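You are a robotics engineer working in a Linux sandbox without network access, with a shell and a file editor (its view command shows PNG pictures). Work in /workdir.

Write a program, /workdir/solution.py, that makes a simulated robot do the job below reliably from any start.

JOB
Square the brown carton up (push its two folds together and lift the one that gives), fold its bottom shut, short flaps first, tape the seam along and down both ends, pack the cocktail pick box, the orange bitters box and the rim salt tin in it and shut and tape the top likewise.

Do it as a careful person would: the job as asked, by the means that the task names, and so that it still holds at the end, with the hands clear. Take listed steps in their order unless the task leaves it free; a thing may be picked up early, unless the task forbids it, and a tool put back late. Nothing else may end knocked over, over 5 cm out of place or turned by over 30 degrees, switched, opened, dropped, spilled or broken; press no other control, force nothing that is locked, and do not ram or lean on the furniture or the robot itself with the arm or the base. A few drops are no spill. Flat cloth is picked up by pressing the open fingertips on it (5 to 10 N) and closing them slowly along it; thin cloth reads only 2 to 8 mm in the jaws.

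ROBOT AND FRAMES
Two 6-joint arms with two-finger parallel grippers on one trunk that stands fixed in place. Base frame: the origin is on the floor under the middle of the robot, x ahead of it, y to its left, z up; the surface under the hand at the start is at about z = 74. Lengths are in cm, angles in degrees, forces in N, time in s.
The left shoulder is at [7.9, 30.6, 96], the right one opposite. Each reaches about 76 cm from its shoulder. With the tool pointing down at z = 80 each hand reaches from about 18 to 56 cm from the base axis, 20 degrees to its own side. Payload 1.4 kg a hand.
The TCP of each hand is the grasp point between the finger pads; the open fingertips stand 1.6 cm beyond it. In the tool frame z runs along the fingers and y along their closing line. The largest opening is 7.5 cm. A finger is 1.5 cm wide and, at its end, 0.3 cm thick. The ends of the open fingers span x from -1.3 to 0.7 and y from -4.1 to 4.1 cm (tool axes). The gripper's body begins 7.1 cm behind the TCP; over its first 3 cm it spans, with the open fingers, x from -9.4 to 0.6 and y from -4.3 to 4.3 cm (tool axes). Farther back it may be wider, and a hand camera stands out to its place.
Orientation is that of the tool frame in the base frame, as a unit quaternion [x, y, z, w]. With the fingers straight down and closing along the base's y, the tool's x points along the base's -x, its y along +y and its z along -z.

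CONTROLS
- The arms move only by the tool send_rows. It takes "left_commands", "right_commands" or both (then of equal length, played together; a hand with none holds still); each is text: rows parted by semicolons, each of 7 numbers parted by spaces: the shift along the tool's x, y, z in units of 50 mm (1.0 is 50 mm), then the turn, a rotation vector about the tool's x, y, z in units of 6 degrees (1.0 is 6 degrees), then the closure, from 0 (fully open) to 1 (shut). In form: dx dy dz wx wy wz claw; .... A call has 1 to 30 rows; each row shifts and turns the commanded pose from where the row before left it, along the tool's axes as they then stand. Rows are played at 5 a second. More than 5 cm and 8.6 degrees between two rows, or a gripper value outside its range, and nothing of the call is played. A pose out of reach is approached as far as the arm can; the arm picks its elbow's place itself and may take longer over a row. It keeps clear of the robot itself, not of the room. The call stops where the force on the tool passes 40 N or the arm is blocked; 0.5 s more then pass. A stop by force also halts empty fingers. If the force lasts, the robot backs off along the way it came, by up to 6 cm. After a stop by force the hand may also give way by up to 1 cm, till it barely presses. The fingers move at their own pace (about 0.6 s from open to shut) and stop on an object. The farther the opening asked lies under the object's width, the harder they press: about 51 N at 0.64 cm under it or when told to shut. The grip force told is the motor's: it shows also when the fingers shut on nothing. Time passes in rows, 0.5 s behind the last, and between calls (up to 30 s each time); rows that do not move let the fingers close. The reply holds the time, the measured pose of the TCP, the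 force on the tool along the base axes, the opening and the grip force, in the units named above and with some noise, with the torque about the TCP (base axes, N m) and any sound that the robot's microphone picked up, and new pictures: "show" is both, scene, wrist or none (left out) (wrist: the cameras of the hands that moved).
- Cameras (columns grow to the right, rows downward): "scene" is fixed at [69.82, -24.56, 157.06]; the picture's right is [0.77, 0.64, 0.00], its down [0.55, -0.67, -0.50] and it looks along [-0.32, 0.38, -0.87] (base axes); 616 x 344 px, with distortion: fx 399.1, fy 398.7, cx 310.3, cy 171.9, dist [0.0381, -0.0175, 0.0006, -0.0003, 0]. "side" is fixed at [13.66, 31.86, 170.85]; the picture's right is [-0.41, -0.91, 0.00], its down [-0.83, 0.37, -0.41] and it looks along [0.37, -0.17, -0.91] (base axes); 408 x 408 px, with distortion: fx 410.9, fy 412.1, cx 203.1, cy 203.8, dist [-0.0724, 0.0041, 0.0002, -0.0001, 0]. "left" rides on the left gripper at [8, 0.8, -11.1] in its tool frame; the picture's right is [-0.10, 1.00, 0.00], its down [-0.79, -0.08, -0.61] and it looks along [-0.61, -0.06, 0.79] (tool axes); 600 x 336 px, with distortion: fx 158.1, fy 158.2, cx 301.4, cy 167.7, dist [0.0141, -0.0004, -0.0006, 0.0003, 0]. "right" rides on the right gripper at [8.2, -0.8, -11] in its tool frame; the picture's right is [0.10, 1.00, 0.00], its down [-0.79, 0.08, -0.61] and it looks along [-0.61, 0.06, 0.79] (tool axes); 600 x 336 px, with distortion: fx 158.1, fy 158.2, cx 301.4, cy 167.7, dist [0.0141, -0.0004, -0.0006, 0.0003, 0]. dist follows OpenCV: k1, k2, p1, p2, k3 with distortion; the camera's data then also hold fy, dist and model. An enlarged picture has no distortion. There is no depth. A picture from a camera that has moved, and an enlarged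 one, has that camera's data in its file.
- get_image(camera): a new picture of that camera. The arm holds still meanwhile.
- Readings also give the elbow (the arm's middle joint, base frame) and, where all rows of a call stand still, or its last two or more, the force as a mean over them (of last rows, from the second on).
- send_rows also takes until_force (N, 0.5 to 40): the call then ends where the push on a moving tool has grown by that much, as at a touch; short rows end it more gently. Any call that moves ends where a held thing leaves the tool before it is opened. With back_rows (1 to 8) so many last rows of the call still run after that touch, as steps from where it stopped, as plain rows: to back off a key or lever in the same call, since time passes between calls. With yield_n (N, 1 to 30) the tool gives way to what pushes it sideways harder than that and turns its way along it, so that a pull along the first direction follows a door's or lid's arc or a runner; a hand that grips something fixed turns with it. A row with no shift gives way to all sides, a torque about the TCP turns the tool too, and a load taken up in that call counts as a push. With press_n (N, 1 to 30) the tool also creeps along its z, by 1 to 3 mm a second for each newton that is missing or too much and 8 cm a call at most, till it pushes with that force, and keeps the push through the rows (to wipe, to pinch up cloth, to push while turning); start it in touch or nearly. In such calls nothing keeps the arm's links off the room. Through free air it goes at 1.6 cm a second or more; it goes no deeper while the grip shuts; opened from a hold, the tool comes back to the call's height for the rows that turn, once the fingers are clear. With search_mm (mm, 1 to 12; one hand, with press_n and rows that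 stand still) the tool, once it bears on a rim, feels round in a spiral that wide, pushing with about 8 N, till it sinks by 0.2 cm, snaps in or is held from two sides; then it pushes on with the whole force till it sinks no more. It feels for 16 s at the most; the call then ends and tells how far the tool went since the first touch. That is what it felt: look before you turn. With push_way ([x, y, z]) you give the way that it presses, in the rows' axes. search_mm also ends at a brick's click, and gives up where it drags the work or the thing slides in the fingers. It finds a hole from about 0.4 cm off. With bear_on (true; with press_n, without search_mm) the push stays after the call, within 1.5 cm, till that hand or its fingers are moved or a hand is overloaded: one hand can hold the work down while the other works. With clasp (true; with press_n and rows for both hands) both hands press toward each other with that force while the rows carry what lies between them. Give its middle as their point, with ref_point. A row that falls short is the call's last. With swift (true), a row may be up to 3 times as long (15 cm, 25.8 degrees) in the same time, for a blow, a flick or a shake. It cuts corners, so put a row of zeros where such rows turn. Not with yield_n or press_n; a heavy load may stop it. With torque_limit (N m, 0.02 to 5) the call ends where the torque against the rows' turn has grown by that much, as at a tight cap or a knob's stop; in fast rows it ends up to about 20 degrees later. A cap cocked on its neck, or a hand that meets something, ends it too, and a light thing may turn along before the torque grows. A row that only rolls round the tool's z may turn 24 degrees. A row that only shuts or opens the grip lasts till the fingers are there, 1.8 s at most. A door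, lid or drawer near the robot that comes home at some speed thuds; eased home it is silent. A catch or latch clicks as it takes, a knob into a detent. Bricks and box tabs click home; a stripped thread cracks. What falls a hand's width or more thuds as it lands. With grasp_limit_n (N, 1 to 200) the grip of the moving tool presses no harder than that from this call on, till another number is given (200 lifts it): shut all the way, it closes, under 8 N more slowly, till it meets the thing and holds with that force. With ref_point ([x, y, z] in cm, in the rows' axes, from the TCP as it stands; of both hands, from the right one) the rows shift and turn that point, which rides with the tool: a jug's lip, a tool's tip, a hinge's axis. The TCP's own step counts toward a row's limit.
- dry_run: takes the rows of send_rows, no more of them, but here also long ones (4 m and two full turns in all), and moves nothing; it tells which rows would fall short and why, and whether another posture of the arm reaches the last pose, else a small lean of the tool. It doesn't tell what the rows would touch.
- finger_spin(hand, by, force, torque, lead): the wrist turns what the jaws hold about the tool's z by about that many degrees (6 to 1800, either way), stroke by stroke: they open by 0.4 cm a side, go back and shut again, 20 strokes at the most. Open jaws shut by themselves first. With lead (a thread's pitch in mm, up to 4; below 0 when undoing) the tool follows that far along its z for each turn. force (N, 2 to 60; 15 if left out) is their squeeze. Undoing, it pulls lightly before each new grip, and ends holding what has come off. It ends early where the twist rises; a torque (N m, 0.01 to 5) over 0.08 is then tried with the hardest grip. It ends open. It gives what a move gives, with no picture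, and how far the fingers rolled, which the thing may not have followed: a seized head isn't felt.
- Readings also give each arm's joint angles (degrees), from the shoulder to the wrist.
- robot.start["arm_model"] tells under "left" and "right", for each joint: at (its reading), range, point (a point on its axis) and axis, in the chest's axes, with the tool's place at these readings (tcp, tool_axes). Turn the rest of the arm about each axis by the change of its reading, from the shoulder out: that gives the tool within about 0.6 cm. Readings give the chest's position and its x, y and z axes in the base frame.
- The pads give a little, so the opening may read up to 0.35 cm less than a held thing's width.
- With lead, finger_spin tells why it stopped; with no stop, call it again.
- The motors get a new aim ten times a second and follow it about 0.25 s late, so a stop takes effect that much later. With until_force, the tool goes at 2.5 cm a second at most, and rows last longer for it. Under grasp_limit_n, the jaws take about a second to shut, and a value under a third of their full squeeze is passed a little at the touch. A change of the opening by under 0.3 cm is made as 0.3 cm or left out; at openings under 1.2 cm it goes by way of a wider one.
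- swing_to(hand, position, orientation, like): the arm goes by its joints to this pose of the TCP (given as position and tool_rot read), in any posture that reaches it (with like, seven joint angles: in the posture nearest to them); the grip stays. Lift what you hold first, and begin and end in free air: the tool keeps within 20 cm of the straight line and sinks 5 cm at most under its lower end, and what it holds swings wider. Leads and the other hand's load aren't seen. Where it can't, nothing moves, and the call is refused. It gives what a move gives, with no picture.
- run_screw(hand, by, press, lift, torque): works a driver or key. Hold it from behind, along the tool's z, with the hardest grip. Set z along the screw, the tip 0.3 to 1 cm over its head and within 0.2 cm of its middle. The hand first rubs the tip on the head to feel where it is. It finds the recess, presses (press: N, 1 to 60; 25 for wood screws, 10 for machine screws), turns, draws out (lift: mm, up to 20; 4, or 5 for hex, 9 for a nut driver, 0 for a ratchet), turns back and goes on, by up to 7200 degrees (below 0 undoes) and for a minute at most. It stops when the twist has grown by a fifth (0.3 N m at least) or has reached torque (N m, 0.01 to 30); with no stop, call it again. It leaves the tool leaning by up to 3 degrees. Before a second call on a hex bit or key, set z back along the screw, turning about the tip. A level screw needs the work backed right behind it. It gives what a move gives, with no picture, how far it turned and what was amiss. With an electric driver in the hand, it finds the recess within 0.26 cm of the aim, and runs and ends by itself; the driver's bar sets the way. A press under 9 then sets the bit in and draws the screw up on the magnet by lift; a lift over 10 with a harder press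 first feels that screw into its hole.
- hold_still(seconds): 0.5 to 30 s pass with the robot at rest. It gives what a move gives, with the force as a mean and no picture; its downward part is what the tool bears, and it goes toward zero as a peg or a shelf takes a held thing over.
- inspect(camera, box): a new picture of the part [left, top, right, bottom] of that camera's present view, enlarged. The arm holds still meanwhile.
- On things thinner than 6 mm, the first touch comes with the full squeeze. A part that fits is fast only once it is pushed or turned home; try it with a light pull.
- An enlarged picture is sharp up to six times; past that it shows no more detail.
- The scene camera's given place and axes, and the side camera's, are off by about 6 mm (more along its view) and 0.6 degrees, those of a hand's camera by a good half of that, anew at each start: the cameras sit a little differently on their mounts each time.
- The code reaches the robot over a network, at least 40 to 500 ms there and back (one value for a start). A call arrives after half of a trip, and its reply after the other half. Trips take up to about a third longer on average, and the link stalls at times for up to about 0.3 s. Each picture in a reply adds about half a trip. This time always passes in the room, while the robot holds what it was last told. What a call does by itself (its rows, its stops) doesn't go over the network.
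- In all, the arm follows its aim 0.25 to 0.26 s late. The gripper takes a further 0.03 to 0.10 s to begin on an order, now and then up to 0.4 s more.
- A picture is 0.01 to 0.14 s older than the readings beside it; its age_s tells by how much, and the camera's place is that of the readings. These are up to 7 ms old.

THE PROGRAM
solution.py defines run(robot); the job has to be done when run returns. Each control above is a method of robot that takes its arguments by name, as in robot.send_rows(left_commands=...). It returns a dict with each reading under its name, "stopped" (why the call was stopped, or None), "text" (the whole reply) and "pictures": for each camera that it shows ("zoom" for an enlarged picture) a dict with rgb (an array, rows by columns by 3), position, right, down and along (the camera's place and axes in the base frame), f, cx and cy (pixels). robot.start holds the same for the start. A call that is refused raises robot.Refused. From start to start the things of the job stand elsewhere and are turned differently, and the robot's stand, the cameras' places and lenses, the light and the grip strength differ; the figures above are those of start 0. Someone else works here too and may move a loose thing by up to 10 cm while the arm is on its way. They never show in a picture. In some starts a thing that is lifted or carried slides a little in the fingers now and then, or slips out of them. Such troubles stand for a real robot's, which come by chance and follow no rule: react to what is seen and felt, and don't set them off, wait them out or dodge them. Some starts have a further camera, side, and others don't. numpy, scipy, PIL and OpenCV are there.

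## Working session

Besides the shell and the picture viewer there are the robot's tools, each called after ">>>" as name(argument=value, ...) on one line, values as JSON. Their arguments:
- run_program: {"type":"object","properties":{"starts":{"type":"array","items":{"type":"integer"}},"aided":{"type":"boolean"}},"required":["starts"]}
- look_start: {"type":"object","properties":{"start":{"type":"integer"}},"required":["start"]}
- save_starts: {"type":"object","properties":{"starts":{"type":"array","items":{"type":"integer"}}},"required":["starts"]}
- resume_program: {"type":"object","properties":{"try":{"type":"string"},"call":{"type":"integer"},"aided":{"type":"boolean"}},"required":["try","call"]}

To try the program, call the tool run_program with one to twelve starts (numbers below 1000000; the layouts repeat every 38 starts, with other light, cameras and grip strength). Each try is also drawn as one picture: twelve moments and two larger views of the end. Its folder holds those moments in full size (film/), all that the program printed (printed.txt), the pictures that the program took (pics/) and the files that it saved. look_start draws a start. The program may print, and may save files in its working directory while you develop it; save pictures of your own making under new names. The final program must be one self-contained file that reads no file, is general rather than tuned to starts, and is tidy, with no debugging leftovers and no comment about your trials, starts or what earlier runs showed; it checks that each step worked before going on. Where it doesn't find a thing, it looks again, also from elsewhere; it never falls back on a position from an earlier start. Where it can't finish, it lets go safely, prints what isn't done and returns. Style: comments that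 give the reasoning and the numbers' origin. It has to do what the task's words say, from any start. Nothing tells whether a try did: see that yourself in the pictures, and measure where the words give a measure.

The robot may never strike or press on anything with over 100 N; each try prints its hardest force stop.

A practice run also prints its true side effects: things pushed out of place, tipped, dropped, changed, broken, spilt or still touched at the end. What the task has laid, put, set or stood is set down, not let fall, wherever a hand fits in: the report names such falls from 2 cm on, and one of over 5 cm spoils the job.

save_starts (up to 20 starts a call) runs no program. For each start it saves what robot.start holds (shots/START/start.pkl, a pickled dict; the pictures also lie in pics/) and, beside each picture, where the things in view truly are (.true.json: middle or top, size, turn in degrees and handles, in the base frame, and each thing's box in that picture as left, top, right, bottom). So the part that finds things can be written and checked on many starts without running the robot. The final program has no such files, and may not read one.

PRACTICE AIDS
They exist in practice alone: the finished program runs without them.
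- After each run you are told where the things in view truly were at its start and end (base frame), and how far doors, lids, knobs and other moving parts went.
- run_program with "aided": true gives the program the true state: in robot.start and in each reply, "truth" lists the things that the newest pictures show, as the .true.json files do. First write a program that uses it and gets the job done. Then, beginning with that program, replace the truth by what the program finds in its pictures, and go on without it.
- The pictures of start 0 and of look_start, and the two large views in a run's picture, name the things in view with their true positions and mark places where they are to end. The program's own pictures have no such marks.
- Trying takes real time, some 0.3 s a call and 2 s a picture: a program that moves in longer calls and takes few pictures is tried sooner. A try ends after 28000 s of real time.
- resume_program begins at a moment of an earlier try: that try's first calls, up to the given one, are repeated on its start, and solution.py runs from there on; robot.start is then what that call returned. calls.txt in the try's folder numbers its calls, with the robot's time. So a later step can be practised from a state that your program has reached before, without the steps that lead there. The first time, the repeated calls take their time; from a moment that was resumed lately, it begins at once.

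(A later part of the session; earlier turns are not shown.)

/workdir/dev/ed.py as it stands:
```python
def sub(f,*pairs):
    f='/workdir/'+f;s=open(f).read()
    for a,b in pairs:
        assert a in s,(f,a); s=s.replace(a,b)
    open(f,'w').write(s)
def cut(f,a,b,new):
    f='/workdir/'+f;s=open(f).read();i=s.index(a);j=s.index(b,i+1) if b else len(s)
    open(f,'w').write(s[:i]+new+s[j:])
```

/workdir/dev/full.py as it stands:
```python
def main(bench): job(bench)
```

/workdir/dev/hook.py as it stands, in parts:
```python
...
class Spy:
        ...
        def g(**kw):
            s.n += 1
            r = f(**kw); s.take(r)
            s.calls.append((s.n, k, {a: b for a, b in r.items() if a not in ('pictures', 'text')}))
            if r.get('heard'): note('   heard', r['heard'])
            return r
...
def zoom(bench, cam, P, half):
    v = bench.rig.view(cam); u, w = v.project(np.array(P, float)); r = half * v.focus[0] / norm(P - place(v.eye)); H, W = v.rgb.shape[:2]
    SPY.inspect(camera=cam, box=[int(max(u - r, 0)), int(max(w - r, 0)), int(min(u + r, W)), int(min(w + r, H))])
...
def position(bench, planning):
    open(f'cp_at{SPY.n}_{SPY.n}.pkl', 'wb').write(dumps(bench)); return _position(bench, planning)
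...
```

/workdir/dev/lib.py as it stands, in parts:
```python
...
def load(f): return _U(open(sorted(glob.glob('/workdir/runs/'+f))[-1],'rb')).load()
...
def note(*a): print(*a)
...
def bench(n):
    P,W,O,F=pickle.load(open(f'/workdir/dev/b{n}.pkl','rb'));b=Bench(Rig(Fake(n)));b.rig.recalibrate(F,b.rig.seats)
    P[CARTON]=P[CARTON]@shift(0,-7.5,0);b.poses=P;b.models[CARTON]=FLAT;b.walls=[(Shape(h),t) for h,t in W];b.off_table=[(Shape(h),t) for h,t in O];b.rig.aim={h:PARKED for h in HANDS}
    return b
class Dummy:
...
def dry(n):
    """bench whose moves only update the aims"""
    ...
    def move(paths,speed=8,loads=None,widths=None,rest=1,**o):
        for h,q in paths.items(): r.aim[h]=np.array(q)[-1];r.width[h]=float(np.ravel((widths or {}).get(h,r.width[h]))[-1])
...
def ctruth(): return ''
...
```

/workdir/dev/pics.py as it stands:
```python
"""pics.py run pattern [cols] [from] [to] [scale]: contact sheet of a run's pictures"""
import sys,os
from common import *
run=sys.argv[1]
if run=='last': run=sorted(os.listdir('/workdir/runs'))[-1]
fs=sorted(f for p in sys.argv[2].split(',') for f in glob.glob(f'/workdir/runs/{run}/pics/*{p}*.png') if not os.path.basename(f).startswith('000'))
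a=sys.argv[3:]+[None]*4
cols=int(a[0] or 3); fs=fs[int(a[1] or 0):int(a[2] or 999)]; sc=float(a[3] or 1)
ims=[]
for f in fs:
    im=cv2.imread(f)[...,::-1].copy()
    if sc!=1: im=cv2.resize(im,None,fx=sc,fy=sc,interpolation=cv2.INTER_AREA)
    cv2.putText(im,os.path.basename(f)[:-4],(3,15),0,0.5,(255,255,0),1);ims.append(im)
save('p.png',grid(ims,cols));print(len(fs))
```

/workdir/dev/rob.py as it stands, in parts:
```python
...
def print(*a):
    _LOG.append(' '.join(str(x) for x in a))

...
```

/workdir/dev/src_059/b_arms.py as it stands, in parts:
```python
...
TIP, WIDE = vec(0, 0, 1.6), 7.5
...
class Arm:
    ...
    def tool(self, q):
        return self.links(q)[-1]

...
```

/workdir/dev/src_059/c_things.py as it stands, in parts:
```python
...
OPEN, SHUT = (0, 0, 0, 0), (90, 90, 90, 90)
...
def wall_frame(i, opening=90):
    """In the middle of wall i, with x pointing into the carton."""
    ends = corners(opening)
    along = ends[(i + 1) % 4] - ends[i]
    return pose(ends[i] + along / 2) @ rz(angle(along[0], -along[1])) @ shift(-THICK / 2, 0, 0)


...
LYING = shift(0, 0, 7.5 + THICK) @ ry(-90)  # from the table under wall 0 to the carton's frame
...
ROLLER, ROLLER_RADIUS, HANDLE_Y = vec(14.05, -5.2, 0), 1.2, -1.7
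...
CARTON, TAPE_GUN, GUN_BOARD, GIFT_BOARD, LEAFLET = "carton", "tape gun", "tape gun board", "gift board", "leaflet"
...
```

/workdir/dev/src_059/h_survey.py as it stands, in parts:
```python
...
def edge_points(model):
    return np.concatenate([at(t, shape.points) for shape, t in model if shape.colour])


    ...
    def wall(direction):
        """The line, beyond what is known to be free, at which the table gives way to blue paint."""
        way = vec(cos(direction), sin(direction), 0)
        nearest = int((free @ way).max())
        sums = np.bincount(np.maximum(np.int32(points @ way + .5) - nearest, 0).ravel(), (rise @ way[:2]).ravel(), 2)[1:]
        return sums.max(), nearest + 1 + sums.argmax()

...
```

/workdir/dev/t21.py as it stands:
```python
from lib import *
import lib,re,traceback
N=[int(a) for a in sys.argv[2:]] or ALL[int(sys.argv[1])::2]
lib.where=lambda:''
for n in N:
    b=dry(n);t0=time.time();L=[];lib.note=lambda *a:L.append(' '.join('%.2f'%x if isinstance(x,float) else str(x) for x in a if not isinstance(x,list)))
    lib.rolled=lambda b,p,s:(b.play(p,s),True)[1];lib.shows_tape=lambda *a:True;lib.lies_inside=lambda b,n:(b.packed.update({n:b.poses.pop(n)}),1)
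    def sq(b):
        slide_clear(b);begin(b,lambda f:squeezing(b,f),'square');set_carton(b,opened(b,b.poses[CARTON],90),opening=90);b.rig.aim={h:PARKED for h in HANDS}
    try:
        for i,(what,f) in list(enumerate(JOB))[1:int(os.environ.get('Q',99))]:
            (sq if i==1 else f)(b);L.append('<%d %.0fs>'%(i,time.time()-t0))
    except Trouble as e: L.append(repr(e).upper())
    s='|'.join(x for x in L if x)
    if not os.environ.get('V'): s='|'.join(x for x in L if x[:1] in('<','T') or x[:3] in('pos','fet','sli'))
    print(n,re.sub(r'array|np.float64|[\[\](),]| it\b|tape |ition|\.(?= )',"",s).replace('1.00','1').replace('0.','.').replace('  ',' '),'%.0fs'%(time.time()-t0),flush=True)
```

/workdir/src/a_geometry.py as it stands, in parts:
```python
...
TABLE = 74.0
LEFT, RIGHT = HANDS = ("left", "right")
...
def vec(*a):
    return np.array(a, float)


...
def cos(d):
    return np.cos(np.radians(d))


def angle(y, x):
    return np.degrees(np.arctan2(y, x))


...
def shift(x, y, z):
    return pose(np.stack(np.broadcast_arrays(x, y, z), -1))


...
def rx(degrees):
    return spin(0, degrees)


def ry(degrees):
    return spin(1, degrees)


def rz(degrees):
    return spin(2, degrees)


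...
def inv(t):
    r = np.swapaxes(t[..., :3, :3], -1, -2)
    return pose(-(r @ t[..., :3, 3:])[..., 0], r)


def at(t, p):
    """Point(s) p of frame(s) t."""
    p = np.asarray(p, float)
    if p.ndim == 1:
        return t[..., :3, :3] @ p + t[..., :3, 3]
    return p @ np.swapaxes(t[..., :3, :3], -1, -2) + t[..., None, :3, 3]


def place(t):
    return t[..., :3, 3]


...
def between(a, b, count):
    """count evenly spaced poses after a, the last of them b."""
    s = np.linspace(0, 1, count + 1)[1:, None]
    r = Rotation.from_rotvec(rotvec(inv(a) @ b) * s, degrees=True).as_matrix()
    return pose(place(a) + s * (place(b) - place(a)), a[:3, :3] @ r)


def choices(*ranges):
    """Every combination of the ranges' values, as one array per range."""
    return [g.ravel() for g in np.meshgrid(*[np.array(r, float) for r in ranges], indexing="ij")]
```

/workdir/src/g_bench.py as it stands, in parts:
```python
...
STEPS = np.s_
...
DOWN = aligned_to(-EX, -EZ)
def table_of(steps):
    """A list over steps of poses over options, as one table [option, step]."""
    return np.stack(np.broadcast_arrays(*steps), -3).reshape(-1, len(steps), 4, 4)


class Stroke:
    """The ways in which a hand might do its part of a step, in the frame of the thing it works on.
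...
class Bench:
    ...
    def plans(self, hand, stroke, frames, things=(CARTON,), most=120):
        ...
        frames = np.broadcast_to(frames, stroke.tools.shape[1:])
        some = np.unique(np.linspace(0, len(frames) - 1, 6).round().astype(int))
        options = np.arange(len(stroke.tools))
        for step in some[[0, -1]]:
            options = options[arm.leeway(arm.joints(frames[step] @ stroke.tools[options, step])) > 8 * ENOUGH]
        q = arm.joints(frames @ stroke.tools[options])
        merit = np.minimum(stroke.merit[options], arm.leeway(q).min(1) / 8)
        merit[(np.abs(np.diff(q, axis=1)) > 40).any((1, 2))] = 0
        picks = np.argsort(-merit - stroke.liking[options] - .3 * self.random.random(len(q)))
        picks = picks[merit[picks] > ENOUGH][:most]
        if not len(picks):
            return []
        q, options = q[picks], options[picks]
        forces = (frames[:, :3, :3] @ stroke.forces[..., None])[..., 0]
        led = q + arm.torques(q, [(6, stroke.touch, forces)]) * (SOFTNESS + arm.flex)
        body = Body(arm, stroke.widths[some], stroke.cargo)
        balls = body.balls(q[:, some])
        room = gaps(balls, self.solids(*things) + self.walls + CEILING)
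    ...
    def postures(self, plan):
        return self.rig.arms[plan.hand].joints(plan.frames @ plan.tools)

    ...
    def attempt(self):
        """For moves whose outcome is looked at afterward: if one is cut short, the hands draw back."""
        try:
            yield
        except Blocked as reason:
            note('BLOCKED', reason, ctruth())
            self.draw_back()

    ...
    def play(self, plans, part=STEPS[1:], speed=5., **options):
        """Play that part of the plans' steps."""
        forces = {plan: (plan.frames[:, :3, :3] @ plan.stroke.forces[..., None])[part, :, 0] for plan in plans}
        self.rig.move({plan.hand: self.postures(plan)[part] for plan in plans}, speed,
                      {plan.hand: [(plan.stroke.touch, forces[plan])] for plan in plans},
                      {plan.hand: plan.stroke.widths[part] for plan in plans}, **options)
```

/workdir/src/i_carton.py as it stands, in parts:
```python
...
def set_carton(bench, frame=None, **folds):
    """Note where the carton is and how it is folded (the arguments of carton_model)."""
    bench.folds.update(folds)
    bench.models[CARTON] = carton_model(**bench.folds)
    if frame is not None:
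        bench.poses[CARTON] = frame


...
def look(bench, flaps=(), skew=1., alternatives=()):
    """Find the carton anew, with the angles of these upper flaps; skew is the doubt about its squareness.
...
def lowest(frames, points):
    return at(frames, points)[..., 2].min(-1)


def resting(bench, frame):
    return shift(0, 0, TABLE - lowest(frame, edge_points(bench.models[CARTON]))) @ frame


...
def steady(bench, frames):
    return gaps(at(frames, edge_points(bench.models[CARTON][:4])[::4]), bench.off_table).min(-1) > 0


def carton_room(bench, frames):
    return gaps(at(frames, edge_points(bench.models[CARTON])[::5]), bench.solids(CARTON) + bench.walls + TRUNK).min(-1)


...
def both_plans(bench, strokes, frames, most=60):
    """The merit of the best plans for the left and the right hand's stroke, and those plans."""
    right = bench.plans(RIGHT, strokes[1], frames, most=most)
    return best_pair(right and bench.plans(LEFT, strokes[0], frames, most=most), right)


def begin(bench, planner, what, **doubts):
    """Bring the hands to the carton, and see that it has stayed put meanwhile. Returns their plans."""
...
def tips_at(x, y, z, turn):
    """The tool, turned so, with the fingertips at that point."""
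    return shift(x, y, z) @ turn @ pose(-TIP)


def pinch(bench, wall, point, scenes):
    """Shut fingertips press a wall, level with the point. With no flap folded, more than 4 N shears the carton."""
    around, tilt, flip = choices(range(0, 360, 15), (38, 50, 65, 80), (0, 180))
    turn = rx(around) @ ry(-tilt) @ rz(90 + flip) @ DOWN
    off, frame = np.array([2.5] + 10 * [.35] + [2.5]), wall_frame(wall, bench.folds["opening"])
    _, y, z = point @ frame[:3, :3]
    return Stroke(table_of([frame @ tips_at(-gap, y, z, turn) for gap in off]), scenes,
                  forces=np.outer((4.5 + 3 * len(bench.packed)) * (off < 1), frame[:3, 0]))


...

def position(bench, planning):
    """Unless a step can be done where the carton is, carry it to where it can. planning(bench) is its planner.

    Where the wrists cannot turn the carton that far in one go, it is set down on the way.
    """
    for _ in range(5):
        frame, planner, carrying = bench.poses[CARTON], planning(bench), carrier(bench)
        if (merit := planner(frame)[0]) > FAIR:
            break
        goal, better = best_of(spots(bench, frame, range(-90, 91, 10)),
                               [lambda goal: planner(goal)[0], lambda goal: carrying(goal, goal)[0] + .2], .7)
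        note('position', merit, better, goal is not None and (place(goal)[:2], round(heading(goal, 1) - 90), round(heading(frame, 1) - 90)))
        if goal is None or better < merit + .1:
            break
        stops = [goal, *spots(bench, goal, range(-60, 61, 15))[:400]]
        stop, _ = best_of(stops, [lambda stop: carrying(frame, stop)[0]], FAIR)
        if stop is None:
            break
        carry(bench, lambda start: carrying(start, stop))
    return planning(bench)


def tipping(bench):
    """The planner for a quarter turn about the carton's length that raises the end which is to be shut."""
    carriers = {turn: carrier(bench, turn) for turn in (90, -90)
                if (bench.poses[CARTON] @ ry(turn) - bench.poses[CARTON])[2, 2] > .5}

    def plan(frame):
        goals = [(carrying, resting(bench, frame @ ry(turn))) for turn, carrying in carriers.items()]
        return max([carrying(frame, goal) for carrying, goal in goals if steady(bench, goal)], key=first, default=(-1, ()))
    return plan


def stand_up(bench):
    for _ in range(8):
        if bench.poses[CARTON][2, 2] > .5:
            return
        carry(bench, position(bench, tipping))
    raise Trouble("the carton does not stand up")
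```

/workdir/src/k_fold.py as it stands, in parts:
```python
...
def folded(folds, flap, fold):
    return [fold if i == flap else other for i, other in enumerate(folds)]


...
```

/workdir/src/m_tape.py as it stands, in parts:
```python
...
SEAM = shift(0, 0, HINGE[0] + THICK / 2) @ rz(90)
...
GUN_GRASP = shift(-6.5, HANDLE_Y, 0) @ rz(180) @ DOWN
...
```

```bash
cd /workdir/dev; for s in 2 5 6; do ./G 060_start$s 125 | head -26; done
```

```text
/workdir/runs/060_start2
0 == s0 find the things 0s cpu 1
49 MISHAP Blocked('stopped in row 11 (left hand): the arm was blocked; the commanded pose is now the measured one') play:785 
149 MISHAP Trouble('the flat carton is not found') survey:1197
167 MISHAP Blocked('stopped in row 14 (left hand): the arm was blocked; the commanded pose is now the measured one') play:785
255 MISHAP Trouble('the flat carton is not found') survey:1197
255 GAVE UP find the things the flat carton is not found
/workdir/runs/060_start5
0 == s0 find the things 0s cpu 1
61 cocktail pick box 0.59
61 rim salt tin 0.52
61 orange bitters box 0.54
61 tape gun 0.71
61 == s1 square the carton up 139s cpu 22
61 slide 0.28 0.96 [36.2 3.2 81.8] [38. 6. 81.8]
61 slide it 1.00 ['left']
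67 look [9.4] [-0. 0.1] 1.99 [] 0.4 |C y None t None W 2 b 0 0 0 0 t 0 0 0 0
73 look [9.4 9. ] [-0.1 -0.2] 1.96 [] 0.3 |C y None t None W 2 b 0 0 0 0 t 0 0 0 0
73 square it up 0.83 
80 look [8.8] [-0. -0.] 2.32 [] 0.4 |C 36.8 13.4 74.2 y -79.0 t 0 W 2 b 0 0 0 0 t 0 - - 0
84 |C 37.2 10.8 81.7 y -75.0 t 44 W 135 b 0 0 0 0 t 0 - 0 0
89 look [0. 8.6 0.3 1.3 3.1 8.1 8.6] [-1.7 7.3] 89.64 [] 0.4 |C y None t None W 89 b 0 0 0 0 t 0 0 - 0
89 == s2 stand it bottom up 206s cpu 27
89 carry it 1.00 
95 look [8.9] [-0.1 0.1] 89.06 [] 0.4 |C y None t None W 89 b 0 0 0 0 t 0 0 0 0
97 |C y None t None W 75 b 2 2 0 0 t 0 0 0 1
103 look [7.1 1.1 1. 1.1] [0.8 0.1] 67.09 [] 0.3 |C 29.1 12.0 86.6 y -59.0 t 90 W 67 b 2 2 0 0 t 0 0 1 0
103 == s3 fold its bottom shut 231s cpu 30
103 fold it 0.69 
110 look [6.3] [ 0. -0.] 67.80 [] 0.3 |C 29.1 12.0 86.6 y -59.0 t 90 W 67 b 2 2 0 0 t 0 0 1 0
113 |C 40.0 6.4 86.6 y -28.0 t 90 W 69 b 1 1 -1 0 t 0 0 1 1
118 look [1. 1.1 1.1 6.9 0. 0. 2.2 6.9 6.8 6.6] [ 9. -1.7] 68.83 [91.9] 0.4 |C 40.0 6.4 86.6 y -28.0 t 90 W 69 b 1 1 -1 0 t 0
118 position -1 0.69 (([44., 12.]), -27, 63)
/workdir/runs/060_start6
0 == s0 find the things 0s cpu 1
61 cocktail pick box 0.75
61 rim salt tin 0.49
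61 orange bitters box 0.67
61 tape gun 0.63
61 == s1 square the carton up 136s cpu 22
61 square it up 0.66 
68 look [9.1] [-0. 0.] 1.93 [] 0.6 |C 32.6 0.3 74.2 y -90.0 t 0 W 2 b 0 0 0 0 t 0 0 - 0
72 |C 32.7 -2.1 81.7 y -91.0 t 46 W 135 b 0 0 0 0 t 0 0 0 0
77 look [2.1 7.1 1.4 2.6 2.6 7.1 7.1] [0.2 7.5] 89.37 [] 0.6 |C 32.7 0.5 74.2 y -91.0 t 0 W 89 b 0 0 0 0 t 0 0 0 0
77 == s2 stand it bottom up 187s cpu 24
77 carry it 1.00 
83 look [8.] [-0. -0.1] 89.47 [] 0.6 |C 32.7 0.5 74.2 y -91.0 t 0 W 89 b 0 0 0 0 t 0 0 0 0
85 |C 32.5 2.0 74.2 y -93.0 t 0 W 83 b 0 0 0 0 t 0 0 0 0
91 look [1. 8.6 8. 8.6] [-0.2 0.9] 83.83 [] 0.6 |C 32.5 2.0 74.2 y -93.0 t 0 W 83 b 0 0 0 0 t 0 0 0 0
91 carry it 1.00 
97 look [8.9] [-0. -0.] 83.82 [] 0.6 |C 32.5 2.0 74.2 y -93.0 t 0 W 83 b 0 0 0 0 t 0 0 0 0
99 |C 31.8 2.2 74.2 y -97.0 t 0 W 84 b 0 0 0 0 t 0 0 0 0
105 look [1. 8.6 5.8 8.6] [-0.8 -0.5] 78.07 [] 0.6 |C 31.8 2.2 74.2 y -98.0 t 0 W 78 b 0 0 0 0 t 0 0 0 0
105 carry it 1.00 
111 look [8.8] [-0. -0.] 78.21 [] 0.6 |C 31.8 2.2 74.2 y -98.0 t 0 W 78 b 0 0 0 0 t 0 0 0 0
113 |C 31.2 2.3 74.2 y -101.0 t 0 W 82 b 0 0 0 0 t 0 0 0 0
119 look [0.9 8.3 4.5 8.3] [-0.5 0.7] 82.07 [] 0.6 |C 31.2 2.3 74.2 y -101.0 t 0 W 82 b 0 0 0 0 t 0 0 0 0
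119 carry it 1.00 
125 look [9.] [-0. -0.] 82.07 [] 0.7 |C 31.2 2.3 74.2 y -101.0 t 0 W 82 b 0 0 0 0 t 0 0 0 0
```

```bash
cd /workdir/dev; ./G 060_start1 135 | grep -v "look \[[0-9. ]\{3,4\}\] " | tail -n +6| head -64
```

```text
62 tape gun 0.74
62 == s1 square the carton up 130s cpu 21
62 square it up 0.86 
73 |C 35.4 5.7 81.7 y -91.0 t 46 W 135 b 0 0 0 0 t 0 0 0 0
78 look [1.7 8.9 1.3 3.3 3. 8.9 8.9] [0.4 7.4] 87.64 [] 0.5 |C 35.5 8.4 74.2 y -91.0 t 0 W 87 b 0 0 0 0 t 0 0 0 0
78 square it up 0.86 
87 |C 35.1 -2.5 77.8 y -91.0 t 20 W 131 b 0 0 0 0 t 0 0 0 0
92 look [ 0. -0.5 0.7 3.6 8.6 4.4 -0.5] [ -0.4 -10.1] 88.86 [] 0.4 |C 35.1 -1.8 74.2 y -91.0 t 0 W 89 b 0 0 0 0 t 0 0 0 0
92 == s2 stand it bottom up 208s cpu 25
92 carry it 1.00 
100 |C 34.3 -1.2 74.2 y -91.0 t 0 W 87 b 0 0 1 0 t 0 0 1 0
106 look [1.3 8.4 8.4 8.4] [-0.8 0.3] 87.31 [] 0.4 |C 34.3 -1.2 74.2 y -91.0 t 0 W 87 b 0 0 1 0 t 0 0 1 0
106 carry it 1.00 
114 |C 34.2 1.4 74.2 y -96.0 t 0 W 79 b 0 0 1 0 t 0 0 1 0
120 look [0. 8.7 6. 8.7] [-0.2 1.6] 79.47 [] 0.4 |C 34.2 1.4 74.2 y -96.0 t 0 W 79 b 0 0 1 0 t 0 0 1 0
120 carry it 1.00 
128 |C 35.5 2.8 74.2 y -93.0 t 0 W 78 b 0 0 1 0 t 0 0 1 0
134 look [0. 8.8 8.8 8.8] [1.5 1.3] 101.22 [] 0.4 |C 35.5 2.8 74.2 y -93.0 t 0 W 78 b 0 0 1 0 t 0 0 1 0
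134 carry it 1.00 
142 |C 36.4 4.8 74.2 y -88.0 t 0 W 76 b 0 0 1 0 t 0 0 1 0
148 look [0. 7.3 7.5 5. ] [1. 1.6] 102.88 [] 0.5 |C 36.4 4.8 74.2 y -88.0 t 0 W 76 b 0 0 1 0 t 0 0 1 0
148 carry it 0.99 
156 |C 36.4 6.8 74.2 y -90.0 t 0 W 77 b 0 0 1 0 t 0 0 1 0
162 look [0.9 8.5 9.1 5.2] [-0. 2.] 103.29 [] 0.4 |C 36.4 6.8 74.2 y -90.0 t 0 W 77 b 0 0 1 0 t 0 0 1 0
162 carry it 0.92 
170 |C 36.0 8.1 74.2 y -91.0 t 0 W 77 b 0 0 1 0 t 0 0 1 0
176 look [1.2 8.8 8.9 4.4] [-0.4 1.3] 102.70 [] 0.4 |C 36.0 8.1 74.2 y -91.0 t 0 W 77 b 0 0 1 0 t 0 0 1 0
176 carry it 1.00 
184 |C 36.6 10.6 74.2 y -86.0 t 0 W 75 b 0 0 1 0 t 0 0 1 0
190 look [0. 7.7 7.3 4.9] [0.8 2.1] 104.49 [] 0.5 |C 36.6 10.6 74.2 y -86.0 t 0 W 75 b 0 0 1 0 t 0 0 1 0
190 carry it 0.74 
198 |C 44.7 9.9 94.8 y -81.0 t 100 W 90 b 0 0 1 0 t 0 0 1 0
204 look [ 8.6 -0.5 0.8 0.6] [-0.1 0. ] 89.16 [] 0.5 |C 44.2 9.8 86.6 y -81.0 t 90 W 90 b 0 0 1 1 t 0 0 1 0
204 MISHAP Trouble('the carton does not stand up') stand_up:1445
210 == s3 fold its bottom shut 408s cpu 46
210 fold it 0.69 
220 |C 44.5 7.9 86.8 y -85.0 t 90 W 86 b 0 0 0 1 t 0 157 -1 0
225 look [8.8 8.1 8.1 8.7 8. 8.1] [ 0.5 -1.1] 91.87 [96.5] 0.4 |C 44.7 8.8 86.6 y -84.0 t 90 W 87 b 0 0 0 1 t 0 100 -1 0
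225 fold it 0.69 
236 |C 43.5 9.9 87.3 y -87.0 t 90 W 87 b 0 0 0 1 t 154 94 -1 0
241 look [8.8 8.2 8.1 8.8 8.1 8.2] [-1.2 0.9] 92.50 [85.] 0.5 |C 43.5 9.1 86.6 y -88.0 t 90 W 87 b 0 0 0 1 t 95 94 -1 0
241 fold it 1.00 
253 |C 43.8 9.1 86.6 y -88.0 t 90 W 87 b 0 0 1 1 t 93 94 90 0
258 look [9.4 7.8 8.9 9.4 7.8 8.9] [ 0.1 -0.1] 91.71 [53.5] 0.5 |C 43.6 8.9 86.6 y -88.0 t 90 W 88 b 0 0 1 1 t 93 94 53 0
258 fold it 1.00 
266 |C 44.3 9.0 86.6 y -88.0 t 90 W 88 b 0 0 7 -3 t 93 94 53 90
271 look [9. 6.2 8.5 9. 7.1 8.5] [0.2 0.1] 91.96 [51.9] 0.4 |C 43.9 9.0 86.6 y -88.0 t 90 W 88 b 0 0 2 0 t 93 94 53 53
271 == s4 tape the bottom 581s cpu 73
271 fetch tape gun -1 1 (([0., 0., 0.]), (45.0))
271 take tape gun 1.00 right
277 locate tape gun 0.82 1 -0.1
290 locate tape gun 0.83 1 0.4
290 position -1 1 (([44., 9.]), 72, 2)
290 carry it 1.00 
300 |C 47.8 15.6 87.0 y -33.0 t 87 W 89 b 0 0 1 0 t 93 94 53 53
306 look [ 9.2 -0.5 0.9 0.7] [0.3 0.1] 91.20 [] 0.5 |C 48.0 15.7 86.6 y -34.0 t 90 W 89 b 0 0 - 0 t 93 94 53 53
306 position -1 1 (([44., 6.]), 66, 56)
306 carry it 1.00 
315 |C 46.5 13.1 86.6 y -22.0 t 90 W 87 b 0 0 1 0 t 93 94 52 53
321 look [8.9 8.4 1.1 1. ] [ 0.3 -0.3] 92.58 [] 0.5 |C 46.4 13.0 86.6 y -22.0 t 90 W 87 b 0 0 1 0 t 93 94 52 53
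321 take tape gun 1.00 right
327 locate tape gun 0.84 1 0.2
331 tape it 1 
343 heard rip, rip
```

```bash
cd /workdir/dev; ./G 060_start1 150 | awk '$1>=331' | head -12; ./C 060_start6 78 87; python3 - <<'E'
import cv2,glob,numpy as np
f=sorted(glob.glob('/workdir/runs/060_start2/pics/*.png'));print([x.split('/')[-1] for x in f[:12]])
ims=[cv2.resize(cv2.imread(x),(400,224)) for x in [y for y in f if 'scene' in y][1:2]+[y for y in f if 'left' in y][1:4]+[y for y in f if 'right' in y][1:3]]
cv2.imwrite('/workdir/view/p.png',np.vstack([np.hstack(ims[:3]),np.hstack(ims[3:])]))
E
```

```text
331 tape it 1 
339 look [6.8] [-0. 0.] 92.99 [] 0.5 |C 46.4 13.0 86.6 y -22.0 t 90 W 87 b 0 - 1 0 t 93 94 52 53
343 heard rip, rip
344 heard rip
344 [False, True] 10.29
345 heard rip, snap, rip
346 heard rip, rip
348 heard rip, snap
357 look [5.7 5.5] [-0.2 0. ] 92.51 [] 0.5 |C 46.3 13.0 86.6 y -22.0 t 90 W 87 b 0 - 0 0 t 93 94 90 90
357 tape ratio [np.float32(1.39), np.float32(1.00)]
357 take tape gun 1.00 right
361 locate tape gun 0.83 1 0.7
78 [29.3 13.4 81.6] 0.0 [0 0 0] [ 31.8 -14.6  90.6] 0.0 [ 0  1 -1] C 32.7 0.5 74.2 -91.0 0 89 0 0 0 0 0 0 0 0 
79 [29.3 13.4 81.6] 0.0 [0 0 1] [ 28.7 -12.6  81.4] 0.0 [0 1 0] C 32.7 0.5 74.2 -91.0 0 89 0 0 0 0 0 0 0 0 
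84 [29.1 11.3 81.6] 0.0 [ 1  6 -2] [ 28.7 -10.5  81.6] 0.0 [-2 -6  0] C 32.6 0.6 74.2 -91.0 0 88 0 0 0 0 0 0 0 0 
85 [31.7 11.  96.8] 0.0 [0 0 0] [ 31.4 -10.   97. ] 0.0 [0 0 0] C 32.5 2.0 74.2 -93.0 0 83 0 0 0 0 0 0 0 0 
86 [31.7 11.  90.2] 0.0 [1 0 0] [ 31.4 -10.   90.4] 0.0 [0 0 1] C 32.5 2.0 74.2 -93.0 0 83 0 0 0 0 0 0 0 0 
87 [31.8 13.3 89.9] 0.0 [0 0 0] [ 31.3 -12.6  89.8] 0.0 [0 0 1] C 32.5 2.0 74.2 -93.0 0 83 0 0 0 0 0 0 0 0 
['000_left.png', '000_right.png', '000_scene.png', '000_side.png', '002_scene.png', '003_side.png', '006_left.png', '008_left.png', '011_left.png', '013_left.png', '016_left.png', '019_left.png']
```

View /workdir/view/p.png

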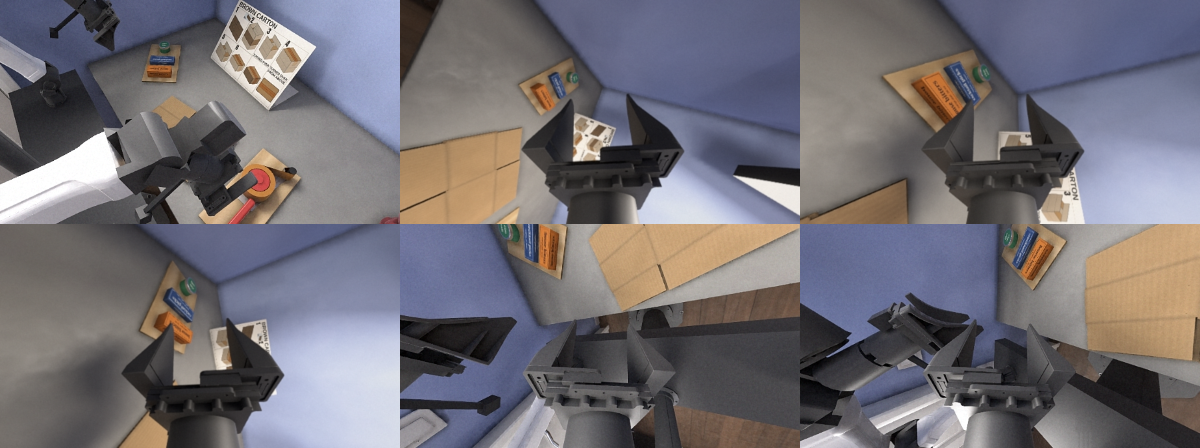

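```bash
cd /workdir/dev; cat > w8.py <<'E'
def main(bench):
    rig=bench.rig;rig.reply=SPY.start
    plans=begin(bench,position(bench,tipping),'x')
    for p in plans: note(p.hand,'z',(p.frames[1]@p.tools[1])[:3,2],'x',(p.frames[1]@p.tools[1])[:3,0])
    bench.play(plans,STEPS[:2],4)
    for a in (2,3,4,5,6):
        for s in np.linspace(0,1,4)[1:]:
            mix = lambda t: t[a - 1] * (1 - s) + t[a] * s
            bench.rig.move({p.hand: [mix(bench.postures(p))] for p in plans}, 8, {p.hand: [(p.stroke.touch, p.frames[a][:3, :3] @ mix(p.stroke.forces))] for p in plans})
            note(*[x for h in HANDS for x in (at(rig.tool(h),TIP),np.int32(rig.reply[h+'_ft_force']))],ctruth()[:44])
        if a<4: zoom(bench,'scene',place(bench.poses[CARTON]),22)
E
./B w8.py 060_start6 s2
```

```text
/workdir/runs/060_start6/cp_s2_77.pkl
```

>>> resume_program(try="060_start6", call=77, aided=true)

```text
start 6: the program ran to its end; ended at 218 s after 26 calls; force stops 0; side effects: none; picture: runs/061_start6/film.png
truly, at the start (base frame, cm): brown carton middle [32.6, 0.3, 74.2], turned -90.0 degrees; cocktail pick box middle [31.0, 28.9, 76.0], turned 42.0 degrees; brown carton inside top [28.1, 0.4, 81.8], turned -90.0 degrees; orange bitters box middle [25.0, 35.6, 76.9], turned 42.0 degrees; rim salt tin middle [37.3, 22.0, 76.8], turned 42.0 degrees; gift board middle [31.4, 28.5, 74.4], turned 42.0 degrees; brown carton left bottom flap middle [24.1, 3.4, 74.8], turned to 0.0 degrees (shut 90.0, open 0.0); brown carton front bottom flap middle [23.7, 0.4, 74.2], turned to 0.0 degrees (shut 90.0, open 0.0); brown carton left wall middle [32.6, 3.3, 74.8], turned to 2.0 degrees (shut 90.0, open 0.0); brown carton back bottom flap middle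 [23.6, -14.6, 75.1], turned to 0.0 degrees (shut 90.0, open 0.0); brown carton back wall middle [32.4, -14.7, 75.1], turned to 178.0 degrees (shut 90.0, open 0.0); brown carton left top flap middle [41.1, 3.3, 74.8], turned to 0.0 degrees (shut 90.0, open 0.0); brown carton front top flap middle [41.4, 0.3, 74.2], turned to 0.0 degrees (shut 90.0, open 0.0); brown carton right bottom flap middle [23.9, -17.6, 74.4], turned to -0.0 degrees (shut 90.0, open 0.0); brown carton right wall middle [32.4, -17.7, 74.4], turned to 2.0 degrees (shut 90.0, open 0.0); brown carton back top flap middle [41.3, -14.7, 75.1], turned to 0.0 degrees (shut 90.0, open 0.0)
truly, at the end (base frame, cm): brown carton middle [32.6, 2.0, 74.2], turned -93.0 degrees; cocktail pick box middle [31.0, 28.9, 76.0], turned 42.0 degrees; orange bitters box middle [25.0, 35.6, 76.9], turned 42.0 degrees; rim salt tin middle [37.3, 22.0, 76.8], turned 42.0 degrees; brown carton left wall middle [33.1, 11.8, 81.8], turned to 83.1 degrees (shut 90.0, open 0.0); brown carton back wall middle [32.5, 0.2, 89.4], turned to 96.9 degrees (shut 90.0, open 0.0); brown carton right wall middle [32.0, -9.6, 81.8], turned to 83.1 degrees (shut 90.0, open 0.0); brown carton left bottom flap middle [24.6, 12.2, 81.8], turned to 0.0 degrees (shut 90.0, open 0.0); brown carton back bottom flap middle [23.7, 0.7, 89.4], turned to 0.0 degrees (shut 90.0, open 0.0); brown carton right bottom flap middle [23.5, -9.2, 81.8], turned to -0.0 degrees (shut 90.0, open 0.0); brown carton right top flap middle [40.5, -10.0, 81.8], turned to -0.0 degrees (shut 90.0, open 0.0); brown carton back top flap middle [41.4, -0.3, 89.4], turned to 0.0 degrees (shut 90.0, open 0.0); brown carton left top flap middle [41.6, 11.3, 81.8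], turned to 0.0 degrees (shut 90.0, open 0.0); brown carton front bottom flap middle [23.7, 2.4, 74.2], turned to 0.0 degrees (shut 90.0, open 0.0); brown carton front top flap middle [41.5, 1.5, 74.2], turned to 0.0 degrees (shut 90.0, open 0.0); gift board middle [31.4, 28.5, 74.4], turned 42.0 degrees
truly, parts that move: brown carton left bottom flap turns from 90 (shut) to 0 (open) degrees: 0 at the start, 0 to 0 on the way, 0 at the end; brown carton front bottom flap turns from 90 (shut) to 0 (open) degrees: 0 at the start, 0 to 0 on the way, 0 at the end; brown carton left wall turns from 90 (shut) to 0 (open) degrees: 2 at the start, 2 to 135 on the way, 83.1 at the end; brown carton back bottom flap turns from 90 (shut) to 0 (open) degrees: 0 at the start, 0 to 0 on the way, 0 at the end; brown carton back wall turns from 90 (shut) to 0 (open) degrees: 178 at the start, 45 to 178 on the way, 96.9 at the end; brown carton left top flap turns from 90 (shut) to 0 (open) degrees: 0 at the start, 0 to 0 on the way, 0 at the end; brown carton front top flap turns from 90 (shut) to 0 (open) degrees: 0 at the start, 0 to 0 on the way, 0 at the end; brown carton right bottom flap turns from 90 (shut) to 0 (open) degrees: -0 at the start, -0 to -0 on the way, -0 at the end
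```

```bash
cd /workdir/dev; ./G "" 150; python3 pics.py last zoom 2
```

```text
/workdir/runs/061_start6
77 x 1.00 
83 look [8.1] [-0. -0.1] 89.41 [] 0.6 |C 32.7 0.5 74.2 y -91.0 t 0 W 89 b 0 0 0 0 t 0 0 0 0
83 left z [-0. -0.9 -0.4] x [-1. 0. -0.]
83 right z [-0.1 0.8 -0.6] x [-1. 0. 0.3]
85 [29.2 11.3 81.8] [ 0 6 -2] [ 28.7 -10.5 81.8] [ 0 -5 -1] |C 32.6 0.6 74.2 y -91.0 t 0 W 88 b 0 0 0 0 
86 [29.2 11.3 82.2] [ 0 5 -1] [ 28.7 -10.5 82.3] [ 0 -5 -1] |C 32.7 0.7 74.4 y -91.0 t 1 W 86 b 0 0 0 0 
87 [29.2 11.2 82.6] [ 0 5 -1] [ 28.7 -10.5 82.6] [ 0 -4 -1] |C 32.7 1.0 74.6 y -92.0 t 3 W 82 b 0 0 0 0 
90 [29.2 11.2 83.9] [-1 1 -1] [ 28.9 -10.4 83.8] [ 0 -2 0] |C 32.9 1.4 75.2 y -91.0 t 6 W 77 b 0 0 0 0 
91 [29.3 11.1 85.1] [ 0 1 -1] [ 29.1 -10.3 85. ] [ 0 -1 -1] |C 33.0 1.4 75.7 y -91.0 t 8 W 75 b 0 0 0 0 
92 [29.4 11.1 86.2] [ 0 1 -2] [ 29.1 -10.2 86.2] [ 0 0 -1] |C 32.9 1.5 75.8 y -91.0 t 9 W 75 b 0 0 0 0 
95 [29.6 11.1 87.4] [ 0 1 -1] [ 29.3 -10.2 87.3] [ 1 -1 -1] |C 32.9 1.6 75.9 y -92.0 t 10 W 74 b 0 0 0 0
96 [29.7 11.1 88.5] [ 0 0 -1] [ 29.4 -10.2 88.5] [ 0 -1 -1] |C 32.9 1.7 76.0 y -92.0 t 10 W 74 b 0 0 0 0
97 [29.8 11. 89.7] [ 0 0 -1] [ 29.6 -10.2 89.6] [ 0 0 -1] |C 32.8 2.1 75.6 y -92.0 t 8 W 76 b 0 0 0 0 
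98 [30. 11. 90.5] [ 0 0 -1] [ 29.7 -10.1 90.5] [ 0 0 -1] |C 32.6 2.0 74.2 y -93.0 t 0 W 83 b 0 0 0 0 
99 [30.1 11. 91.2] [0 0 0] [ 29.8 -10.1 91.4] [-1 0 -1] |C 32.6 2.0 74.2 y -93.0 t 0 W 83 b 0 0 0 0 
100 [30.2 11. 92. ] [-1 -1 0] [ 29.9 -10.1 92.1] [-1 0 -1] |C 32.6 2.0 74.2 y -93.0 t 0 W 83 b 0 0 0 0 
101 [30.3 11. 92.4] [ 0 0 -1] [ 30.1 -10.1 92.5] [ 0 0 -1] |C 32.6 2.0 74.2 y -93.0 t 0 W 83 b 0 0 0 0 
102 [30.5 11. 92.8] [ 0 0 -1] [ 30.2 -10. 92.9] [0 0 0] |C 32.6 2.0 74.2 y -93.0 t 0 W 83 b 0 0 0 0 
103 [30.5 11. 93.2] [0 0 0] [ 30.3 -10. 93.4] [0 0 0] |C 32.6 2.0 74.2 y -93.0 t 0 W 83 b 0 0 0 0 
2
```

```bash
cd /workdir/dev; cat > R <<'E'
#!/usr/bin/env python3
"""R run checkpoint from to: roller (seam frame of the true carton), nose lean, left tip"""
import sys;sys.path.insert(0,'/workdir/dev')
from lib import *
calls,_=pickle.load(open(sorted(glob.glob('/workdir/runs/'+sys.argv[1]+'*/calls.pkl'))[-1],'rb'));b=load(sys.argv[1]+'*/end.pkl')
np.set_printoptions(precision=1);K=load(sys.argv[1]+'*/cp_'+sys.argv[2]+'_*').poses[CARTON];S=None
for n,k,r in calls:
    if k!='send_rows' or not int(sys.argv[3])<=n<=int(sys.argv[4]): continue
    b.rig.reply=r;G=b.rig.tool(RIGHT)@inv(GUN_GRASP)
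    if S is None: S=K@SEAM if at(inv(K@SEAM)@G,ROLLER)[0]<0 else K@rz(180)@SEAM
    T={t['name']:t for t in r.get('truth',[])};g=T.get('red tape gun',{});c=T.get('brown carton',{});L=inv(S)@G
    print(n,at(L,ROLLER),'lean %.0f'%angle(L[0,0],-L[2,0]),np.int32(r['right_ft_force']@S[:3,:3]),'L',at(inv(S)@b.rig.tool(LEFT),TIP),np.int32(r['left_ft_force']@S[:3,:3]),'gun',(g['centre']-place(G))@S[:3,:3] if g else '',g.get('tilt'),'C',*c.get('centre',[]),r.get('heard',''))
E
chmod +x R; ./R 060_start1 at357 332 348; ./G 060_start1 110 | awk '$1>=361' | grep -v "look\|locate\|take" | head -24
```

```text
332 [-20.9  24.7  -9.2] lean -92 [ 0  0 -5] L [ 8.5 -0.1  6.8] [-1  0  0] gun [ 0.7  0.3 -0. ] 0 C 46.4 13.0 86.6 
333 [-13.    0.6   9.3] lean 27 [-2 -1 -2] L [ 8.5 -0.1  6.8] [-1  0  1] gun [ 0.2  0.2 -0.2] 93 C 46.4 13.0 86.6 
334 [-15.3  -0.1  -5.3] lean 16 [ 5  2 -4] L [ 8.5 -0.1  6.8] [-1  0  0] gun [ 0.3  0.2 -0.1] 91 C 46.4 13.0 86.6 
335 [-15.3  -0.1  -5.3] lean 16 [ 4  2 -5] L [ 8.4 -0.2  6.9] [0 1 0] gun [ 0.3  0.2 -0.1] 91 C 46.4 13.0 86.6 
340 [-15.3  -0.1  -5.3] lean 16 [ 1  0 -3] L [ 9.  -0.2 -0.7] [ 0  0 19] gun [ 0.3  0.1 -0.1] 91 C 46.5 13.0 86.6 
341 [-11.4   0.2  -5.5] lean 17 [-8 -2 -3] L [ 8.9 -0.3 -0.6] [ 0  1 18] gun [-0.2  0.5 -0.1] 91 C 46.3 13.1 86.8 
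342 [-11.    0.3  -0.6] lean 18 [-1  0 -5] L [ 8.9 -0.3 -0.6] [ 1  0 19] gun [-0.2  0.4 -0.2] 90 C 46.0 13.2 87.0 
343 [-9.7 -0.4 -1.3] lean 4 [-10  -2  -2] L [ 8.8 -0.2 -0.4] [ 2  0 20] gun [-0.4  0.5  0. ] 91 C 45.1 13.5 87.7 rip, rip
344 [-8.2 -0.8 -0.8] lean -1 [-12  -2  -1] L [ 8.6 -0.3 -0.2] [ 2  0 22] gun [-0.6  0.6  0.1] 93 C 44.5 13.7 88.0 rip
345 [-8.   0.7  1.3] lean 23 [ 4  3 -2] L [ 8.9 -0.3 -0.7] [ 0  0 18] gun [ 0.2  0.1 -0. ] 91 C 46.4 13.0 86.6 rip, snap, rip
346 [-10.1  -0.6  -0.6] lean 29 [4 1 8] L [ 9.  -0.3 -0.7] [ 0  0 17] gun [1.1 0.4 0.5] 90 C 46.4 13.0 86.6 rip, rip
347 [-10.1  -0.6  -0.6] lean 29 [5 2 9] L [ 8.5 -0.   6.8] [0 0 0] gun [1.1 0.4 0.5] 90 C 46.4 13.0 86.6 
348 [-13.1  12.8   4.1] lean 100 [-3  0 -3] L [ 8.5 -0.   6.8] [ 0  0 -1] gun [ 0.5  0.3 -0. ] 36 C 46.3 13.0 86.6 rip, snap
365 tape it 1 
375 heard rip, rip
376 heard rip, rip, rip
377 [True, True] 6.82
379 heard snap
390 tape ratio [np.float32(1.33), np.float32(1.02)]
390 position -1 0.80 (([41., 6.]), 79, 59)
390 carry it 1.00 
399 |C 41.4 13.6 87.5 y -9.0 t 90 W 87 b 0 0 0 0 t 93 94 90 90
415 tape it 0.70 
426 heard rip, rip
427 heard rip, rip, rip
428 heard rip, rip
431 heard rip
432 heard rip, rip
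433 heard rip
438 heard rip, rip
439 heard rip, rip
439 [True, True, True, True, True] |C 41.5 13.1 86.6 y -9.0 t 90 W 88 b 0 0 -4 4 t 94 94 90 90
440 heard snap
452 tape ratio [np.float32(1.90), np.float32(2.18)]
452 == s5 turn it over 1325s cpu 208
452 position -1 0.83 (([41., 6.]), 61, 81)
452 carry it 1.00 
```

```bash
cd /workdir/dev
./G 060_start1 150 | awk '$1>=453' | head -16
```

```text
459 look [8.1] [-0.1 0. ] 88.13 [] 0.4 |C 41.6 13.4 86.6 y -9.0 t 90 W 88 b 0 0 -1 2 t 94 94 90 90
461 |C 44.4 13.0 87.5 y -28.0 t 93 W 88 b 0 0 -1 1 t 94 94 90 90
467 look [7.9 7.4 2.1 2.8] [ 0.4 -0.3] 88.06 [] 0.5 |C 44.3 12.7 86.6 y -28.0 t 90 W 88 b 0 0 -1 1 t 94 94 90 90
467 carry it 0.86 
475 look [8.9] [-0. -0.1] 86.95 [] 0.5 |C 44.3 12.7 86.6 y -28.0 t 90 W 88 b 0 0 -1 1 t 94 94 90 90
477 |C 38.6 3.1 74.2 y -25.0 t 0 W 88 b 0 0 1 1 t 93 93 90 90
483 look [ 7.1 0.6 -0.5 0.6] [-2.2 -2.7] 85.07 [] 0.6 |C 38.7 3.0 74.2 y -24.0 t 0 W 88 b 0 0 1 1 t 92 - 90 90
483 position 0.33 1 (([38., 3.]), 45, 65)
483 carry it 0.33 
491 look [1.9 8.3 2.8 8.3 2.8] [-4.9 -2.4] 87.43 [] 0.3 |C 33.7 0.5 74.2 y 1.0 t 0 W 88 b 0 0 1 1 t 91 93 90 90
491 MISHAP Trouble('the hands cannot get at the carton to carry it') begin:1340 < carry:1395 < stand_up:1444 < turn_over:1717
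498 look [8.9] [ 0.1 -0.1] 87.86 [] 0.4 |C 33.7 0.5 74.2 y 1.0 t 0 W 88 b 0 0 1 1 t 91 - 90 90
498 position -1 1 (([35., 0.]), -219, -269)
498 MISHAP Trouble('the hands cannot get at the carton to carry it') begin:1340 < carry:1395 < stand_up:1444 < turn_over:1717
504 look [8.8] [ 0. -0.] 87.92 [] 0.4 |C 33.7 0.5 74.2 y 1.0 t 0 W 88 b 0 0 1 1 t 91 - 90 90
504 position -1 1 (([35., 0.]), -219, -269)
```

```bash
cd /workdir/dev; cat > a.py <<'E'
from ed import *
sub('src/g_bench.py',
("""        picks = np.argsort(-merit - stroke.liking[options] - .3 * self.random.random(len(q)))
""","""        picks = np.argsort(-merit - stroke.liking[options] - .3 * (options * .618 % 1))  # mixed, so as not to be all alike
"""))
cut('src/i_carton.py','def pinch(','def position(','''def pinch(bench, wall):
    """Both open fingertips press a wall. A single tip would let the carton swivel, or shear while no flap is folded."""
    around, tilt, flip = choices(range(0, 360, 15), (30, 42, 54, 66, 78, 90), (0, 180))
    turn = rx(around) @ ry(-tilt) @ rz(flip) @ DOWN
    if max(*bench.folds["upper"], *bench.folds["lower"]) < 60:
        turn = turn[np.abs(cos(around)) > .6]
    off, frame = np.array([2.5] + 10 * [.2] + [2.5]), wall_frame(wall, bench.folds["opening"])
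    return Stroke(table_of([frame @ tips_at(-gap, 0, .5 * len(bench.packed), turn) for gap in off]), len(off) * [bench.models[CARTON]],
                  6., np.outer((7 + 2 * len(bench.packed)) * (off < 1), frame[:3, 0]))


def carrier(bench):
    """The planner for carrying the carton between both hands from one frame to another."""
    points, pinches = edge_points(bench.models[CARTON]), [pinch(bench, wall) for wall in range(4)]

    def plan(start, goal):
        way = np.concatenate([[start], between(start, goal, 7)])
        walls = range(4) if np.abs(way[:, 2, 2]).min() > .5 else (1, 3)
        for height in (1.2, 7):
            lifted = shift(0, 0, TABLE + height - lowest(way, points)) @ way
            if carton_room(bench, lifted).min() > min(1, carton_room(bench, start) - .1):
                frames = np.concatenate([[start, start], lifted, [shift(0, 0, -.15) @ goal] * 2])
                return max([both_plans(bench, (pinches[wall], pinches[wall - 2]), frames) for wall in walls], key=first)
        return -1, ()
    return plan


def carry(bench, planner):
    plans = begin(bench, planner, "carry it")
    with bench.attempt():
        bench.play(plans, STEPS[:2], speed=4)
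        bench.play(plans, STEPS[2:-2], speed=8)
        note(ctruth())
        bench.play(plans, STEPS[-2:-1], speed=4)
        bench.play(plans, STEPS[-1:], speed=4)
    start, goal = bench.poses[CARTON], resting(bench, plans[0].frames[-1])
    set_carton(bench, goal)
    look(bench, skew=5, alternatives=[dict(frame=start)])


''')
cut('src/i_carton.py','def tipping(','def stand_up(','''def tipping(bench):
    """The planner for a quarter turn about the carton's length that raises the end which is to be shut."""
    carrying = carrier(bench)

    def plan(frame):
        goals = [goal for goal in resting(bench, frame @ ry(vec(90, -90))) if goal[2, 2] > frame[2, 2] + .5 and steady(bench, goal)]
        return max([carrying(frame, goal) for goal in goals], key=first, default=(-1, ()))
    return plan


''')
E
python3 a.py; cat > a.py <<'E'
from lib import *
b=dry(0);set_carton(b,opening=90);b.poses={CARTON:b.poses[CARTON]};b.walls=[];b.off_table=[]
for name,R,lower in (('tube',LYING,OPEN),('flip1',ry(180),SHUT),('flip2 near',LYING,SHUT),('flip2 far',rz(180)@LYING,SHUT)):
    set_carton(b,R,lower=lower);p=tipping(b);t0=time.time();print(name)
    for y in (0,12):
        print(y,' | '.join(' '.join('%2d'%(10*max(0,p(resting(b,shift(x,y,0)@rz(a)@R))[0])) for a in (-45,-30,-15,0,15,30,45)) for x in (30,35,40,45)))
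    print(time.time()-t0)
E
python3 a.py
```

```text
tube
0  0  0  0  7  0  0  0 |  0  0  0  9  0  0  0 |  0  0  0  8  0  0  0 |  0  0  2  9  0  0  0
12  0  0  0  0  0  0  0 |  0  0  0  4  9  0  0 |  0  0  0  6  9  0  0 |  0  0  0  8  9  0  0
0.35279130935668945
flip1
0  0  0  0  8  0  0  0 |  0  2  6 10  7  2  0 |  0  0 10 10 10  0  0 |  0  0  7 10  5  0  0
12  0  0  7  9  2  0  0 |  0  4 10 10  8  2  0 |  0  0 10 10 10  0  0 |  0  0  0 10 10  0  0
0.8614976406097412
flip2 near
0  0  0  0  0  0  0  0 |  0  0  0  7  0  0  0 |  0  0  3  6  6  0  0 |  0  0  6  6  6  0  0
12  0  0  0  0  0  0  0 |  0  0  6  5  4  0  0 |  0  0  6  5  6  0  0 |  0  0  0  5  6  0  0
0.40761542320251465
flip2 far
0  0  0  0  5  0  0  0 |  0  0  5  7  5  0  0 |  0  0  2  6  0  0  0 |  0  0  0  5  0  0  0
12  0  0  0  3  0  0  0 |  0  0  0  0  5  0  0 |  0  0  0  5  6  0  0 |  0  0  0  0  2  0  0
0.4282820224761963
```

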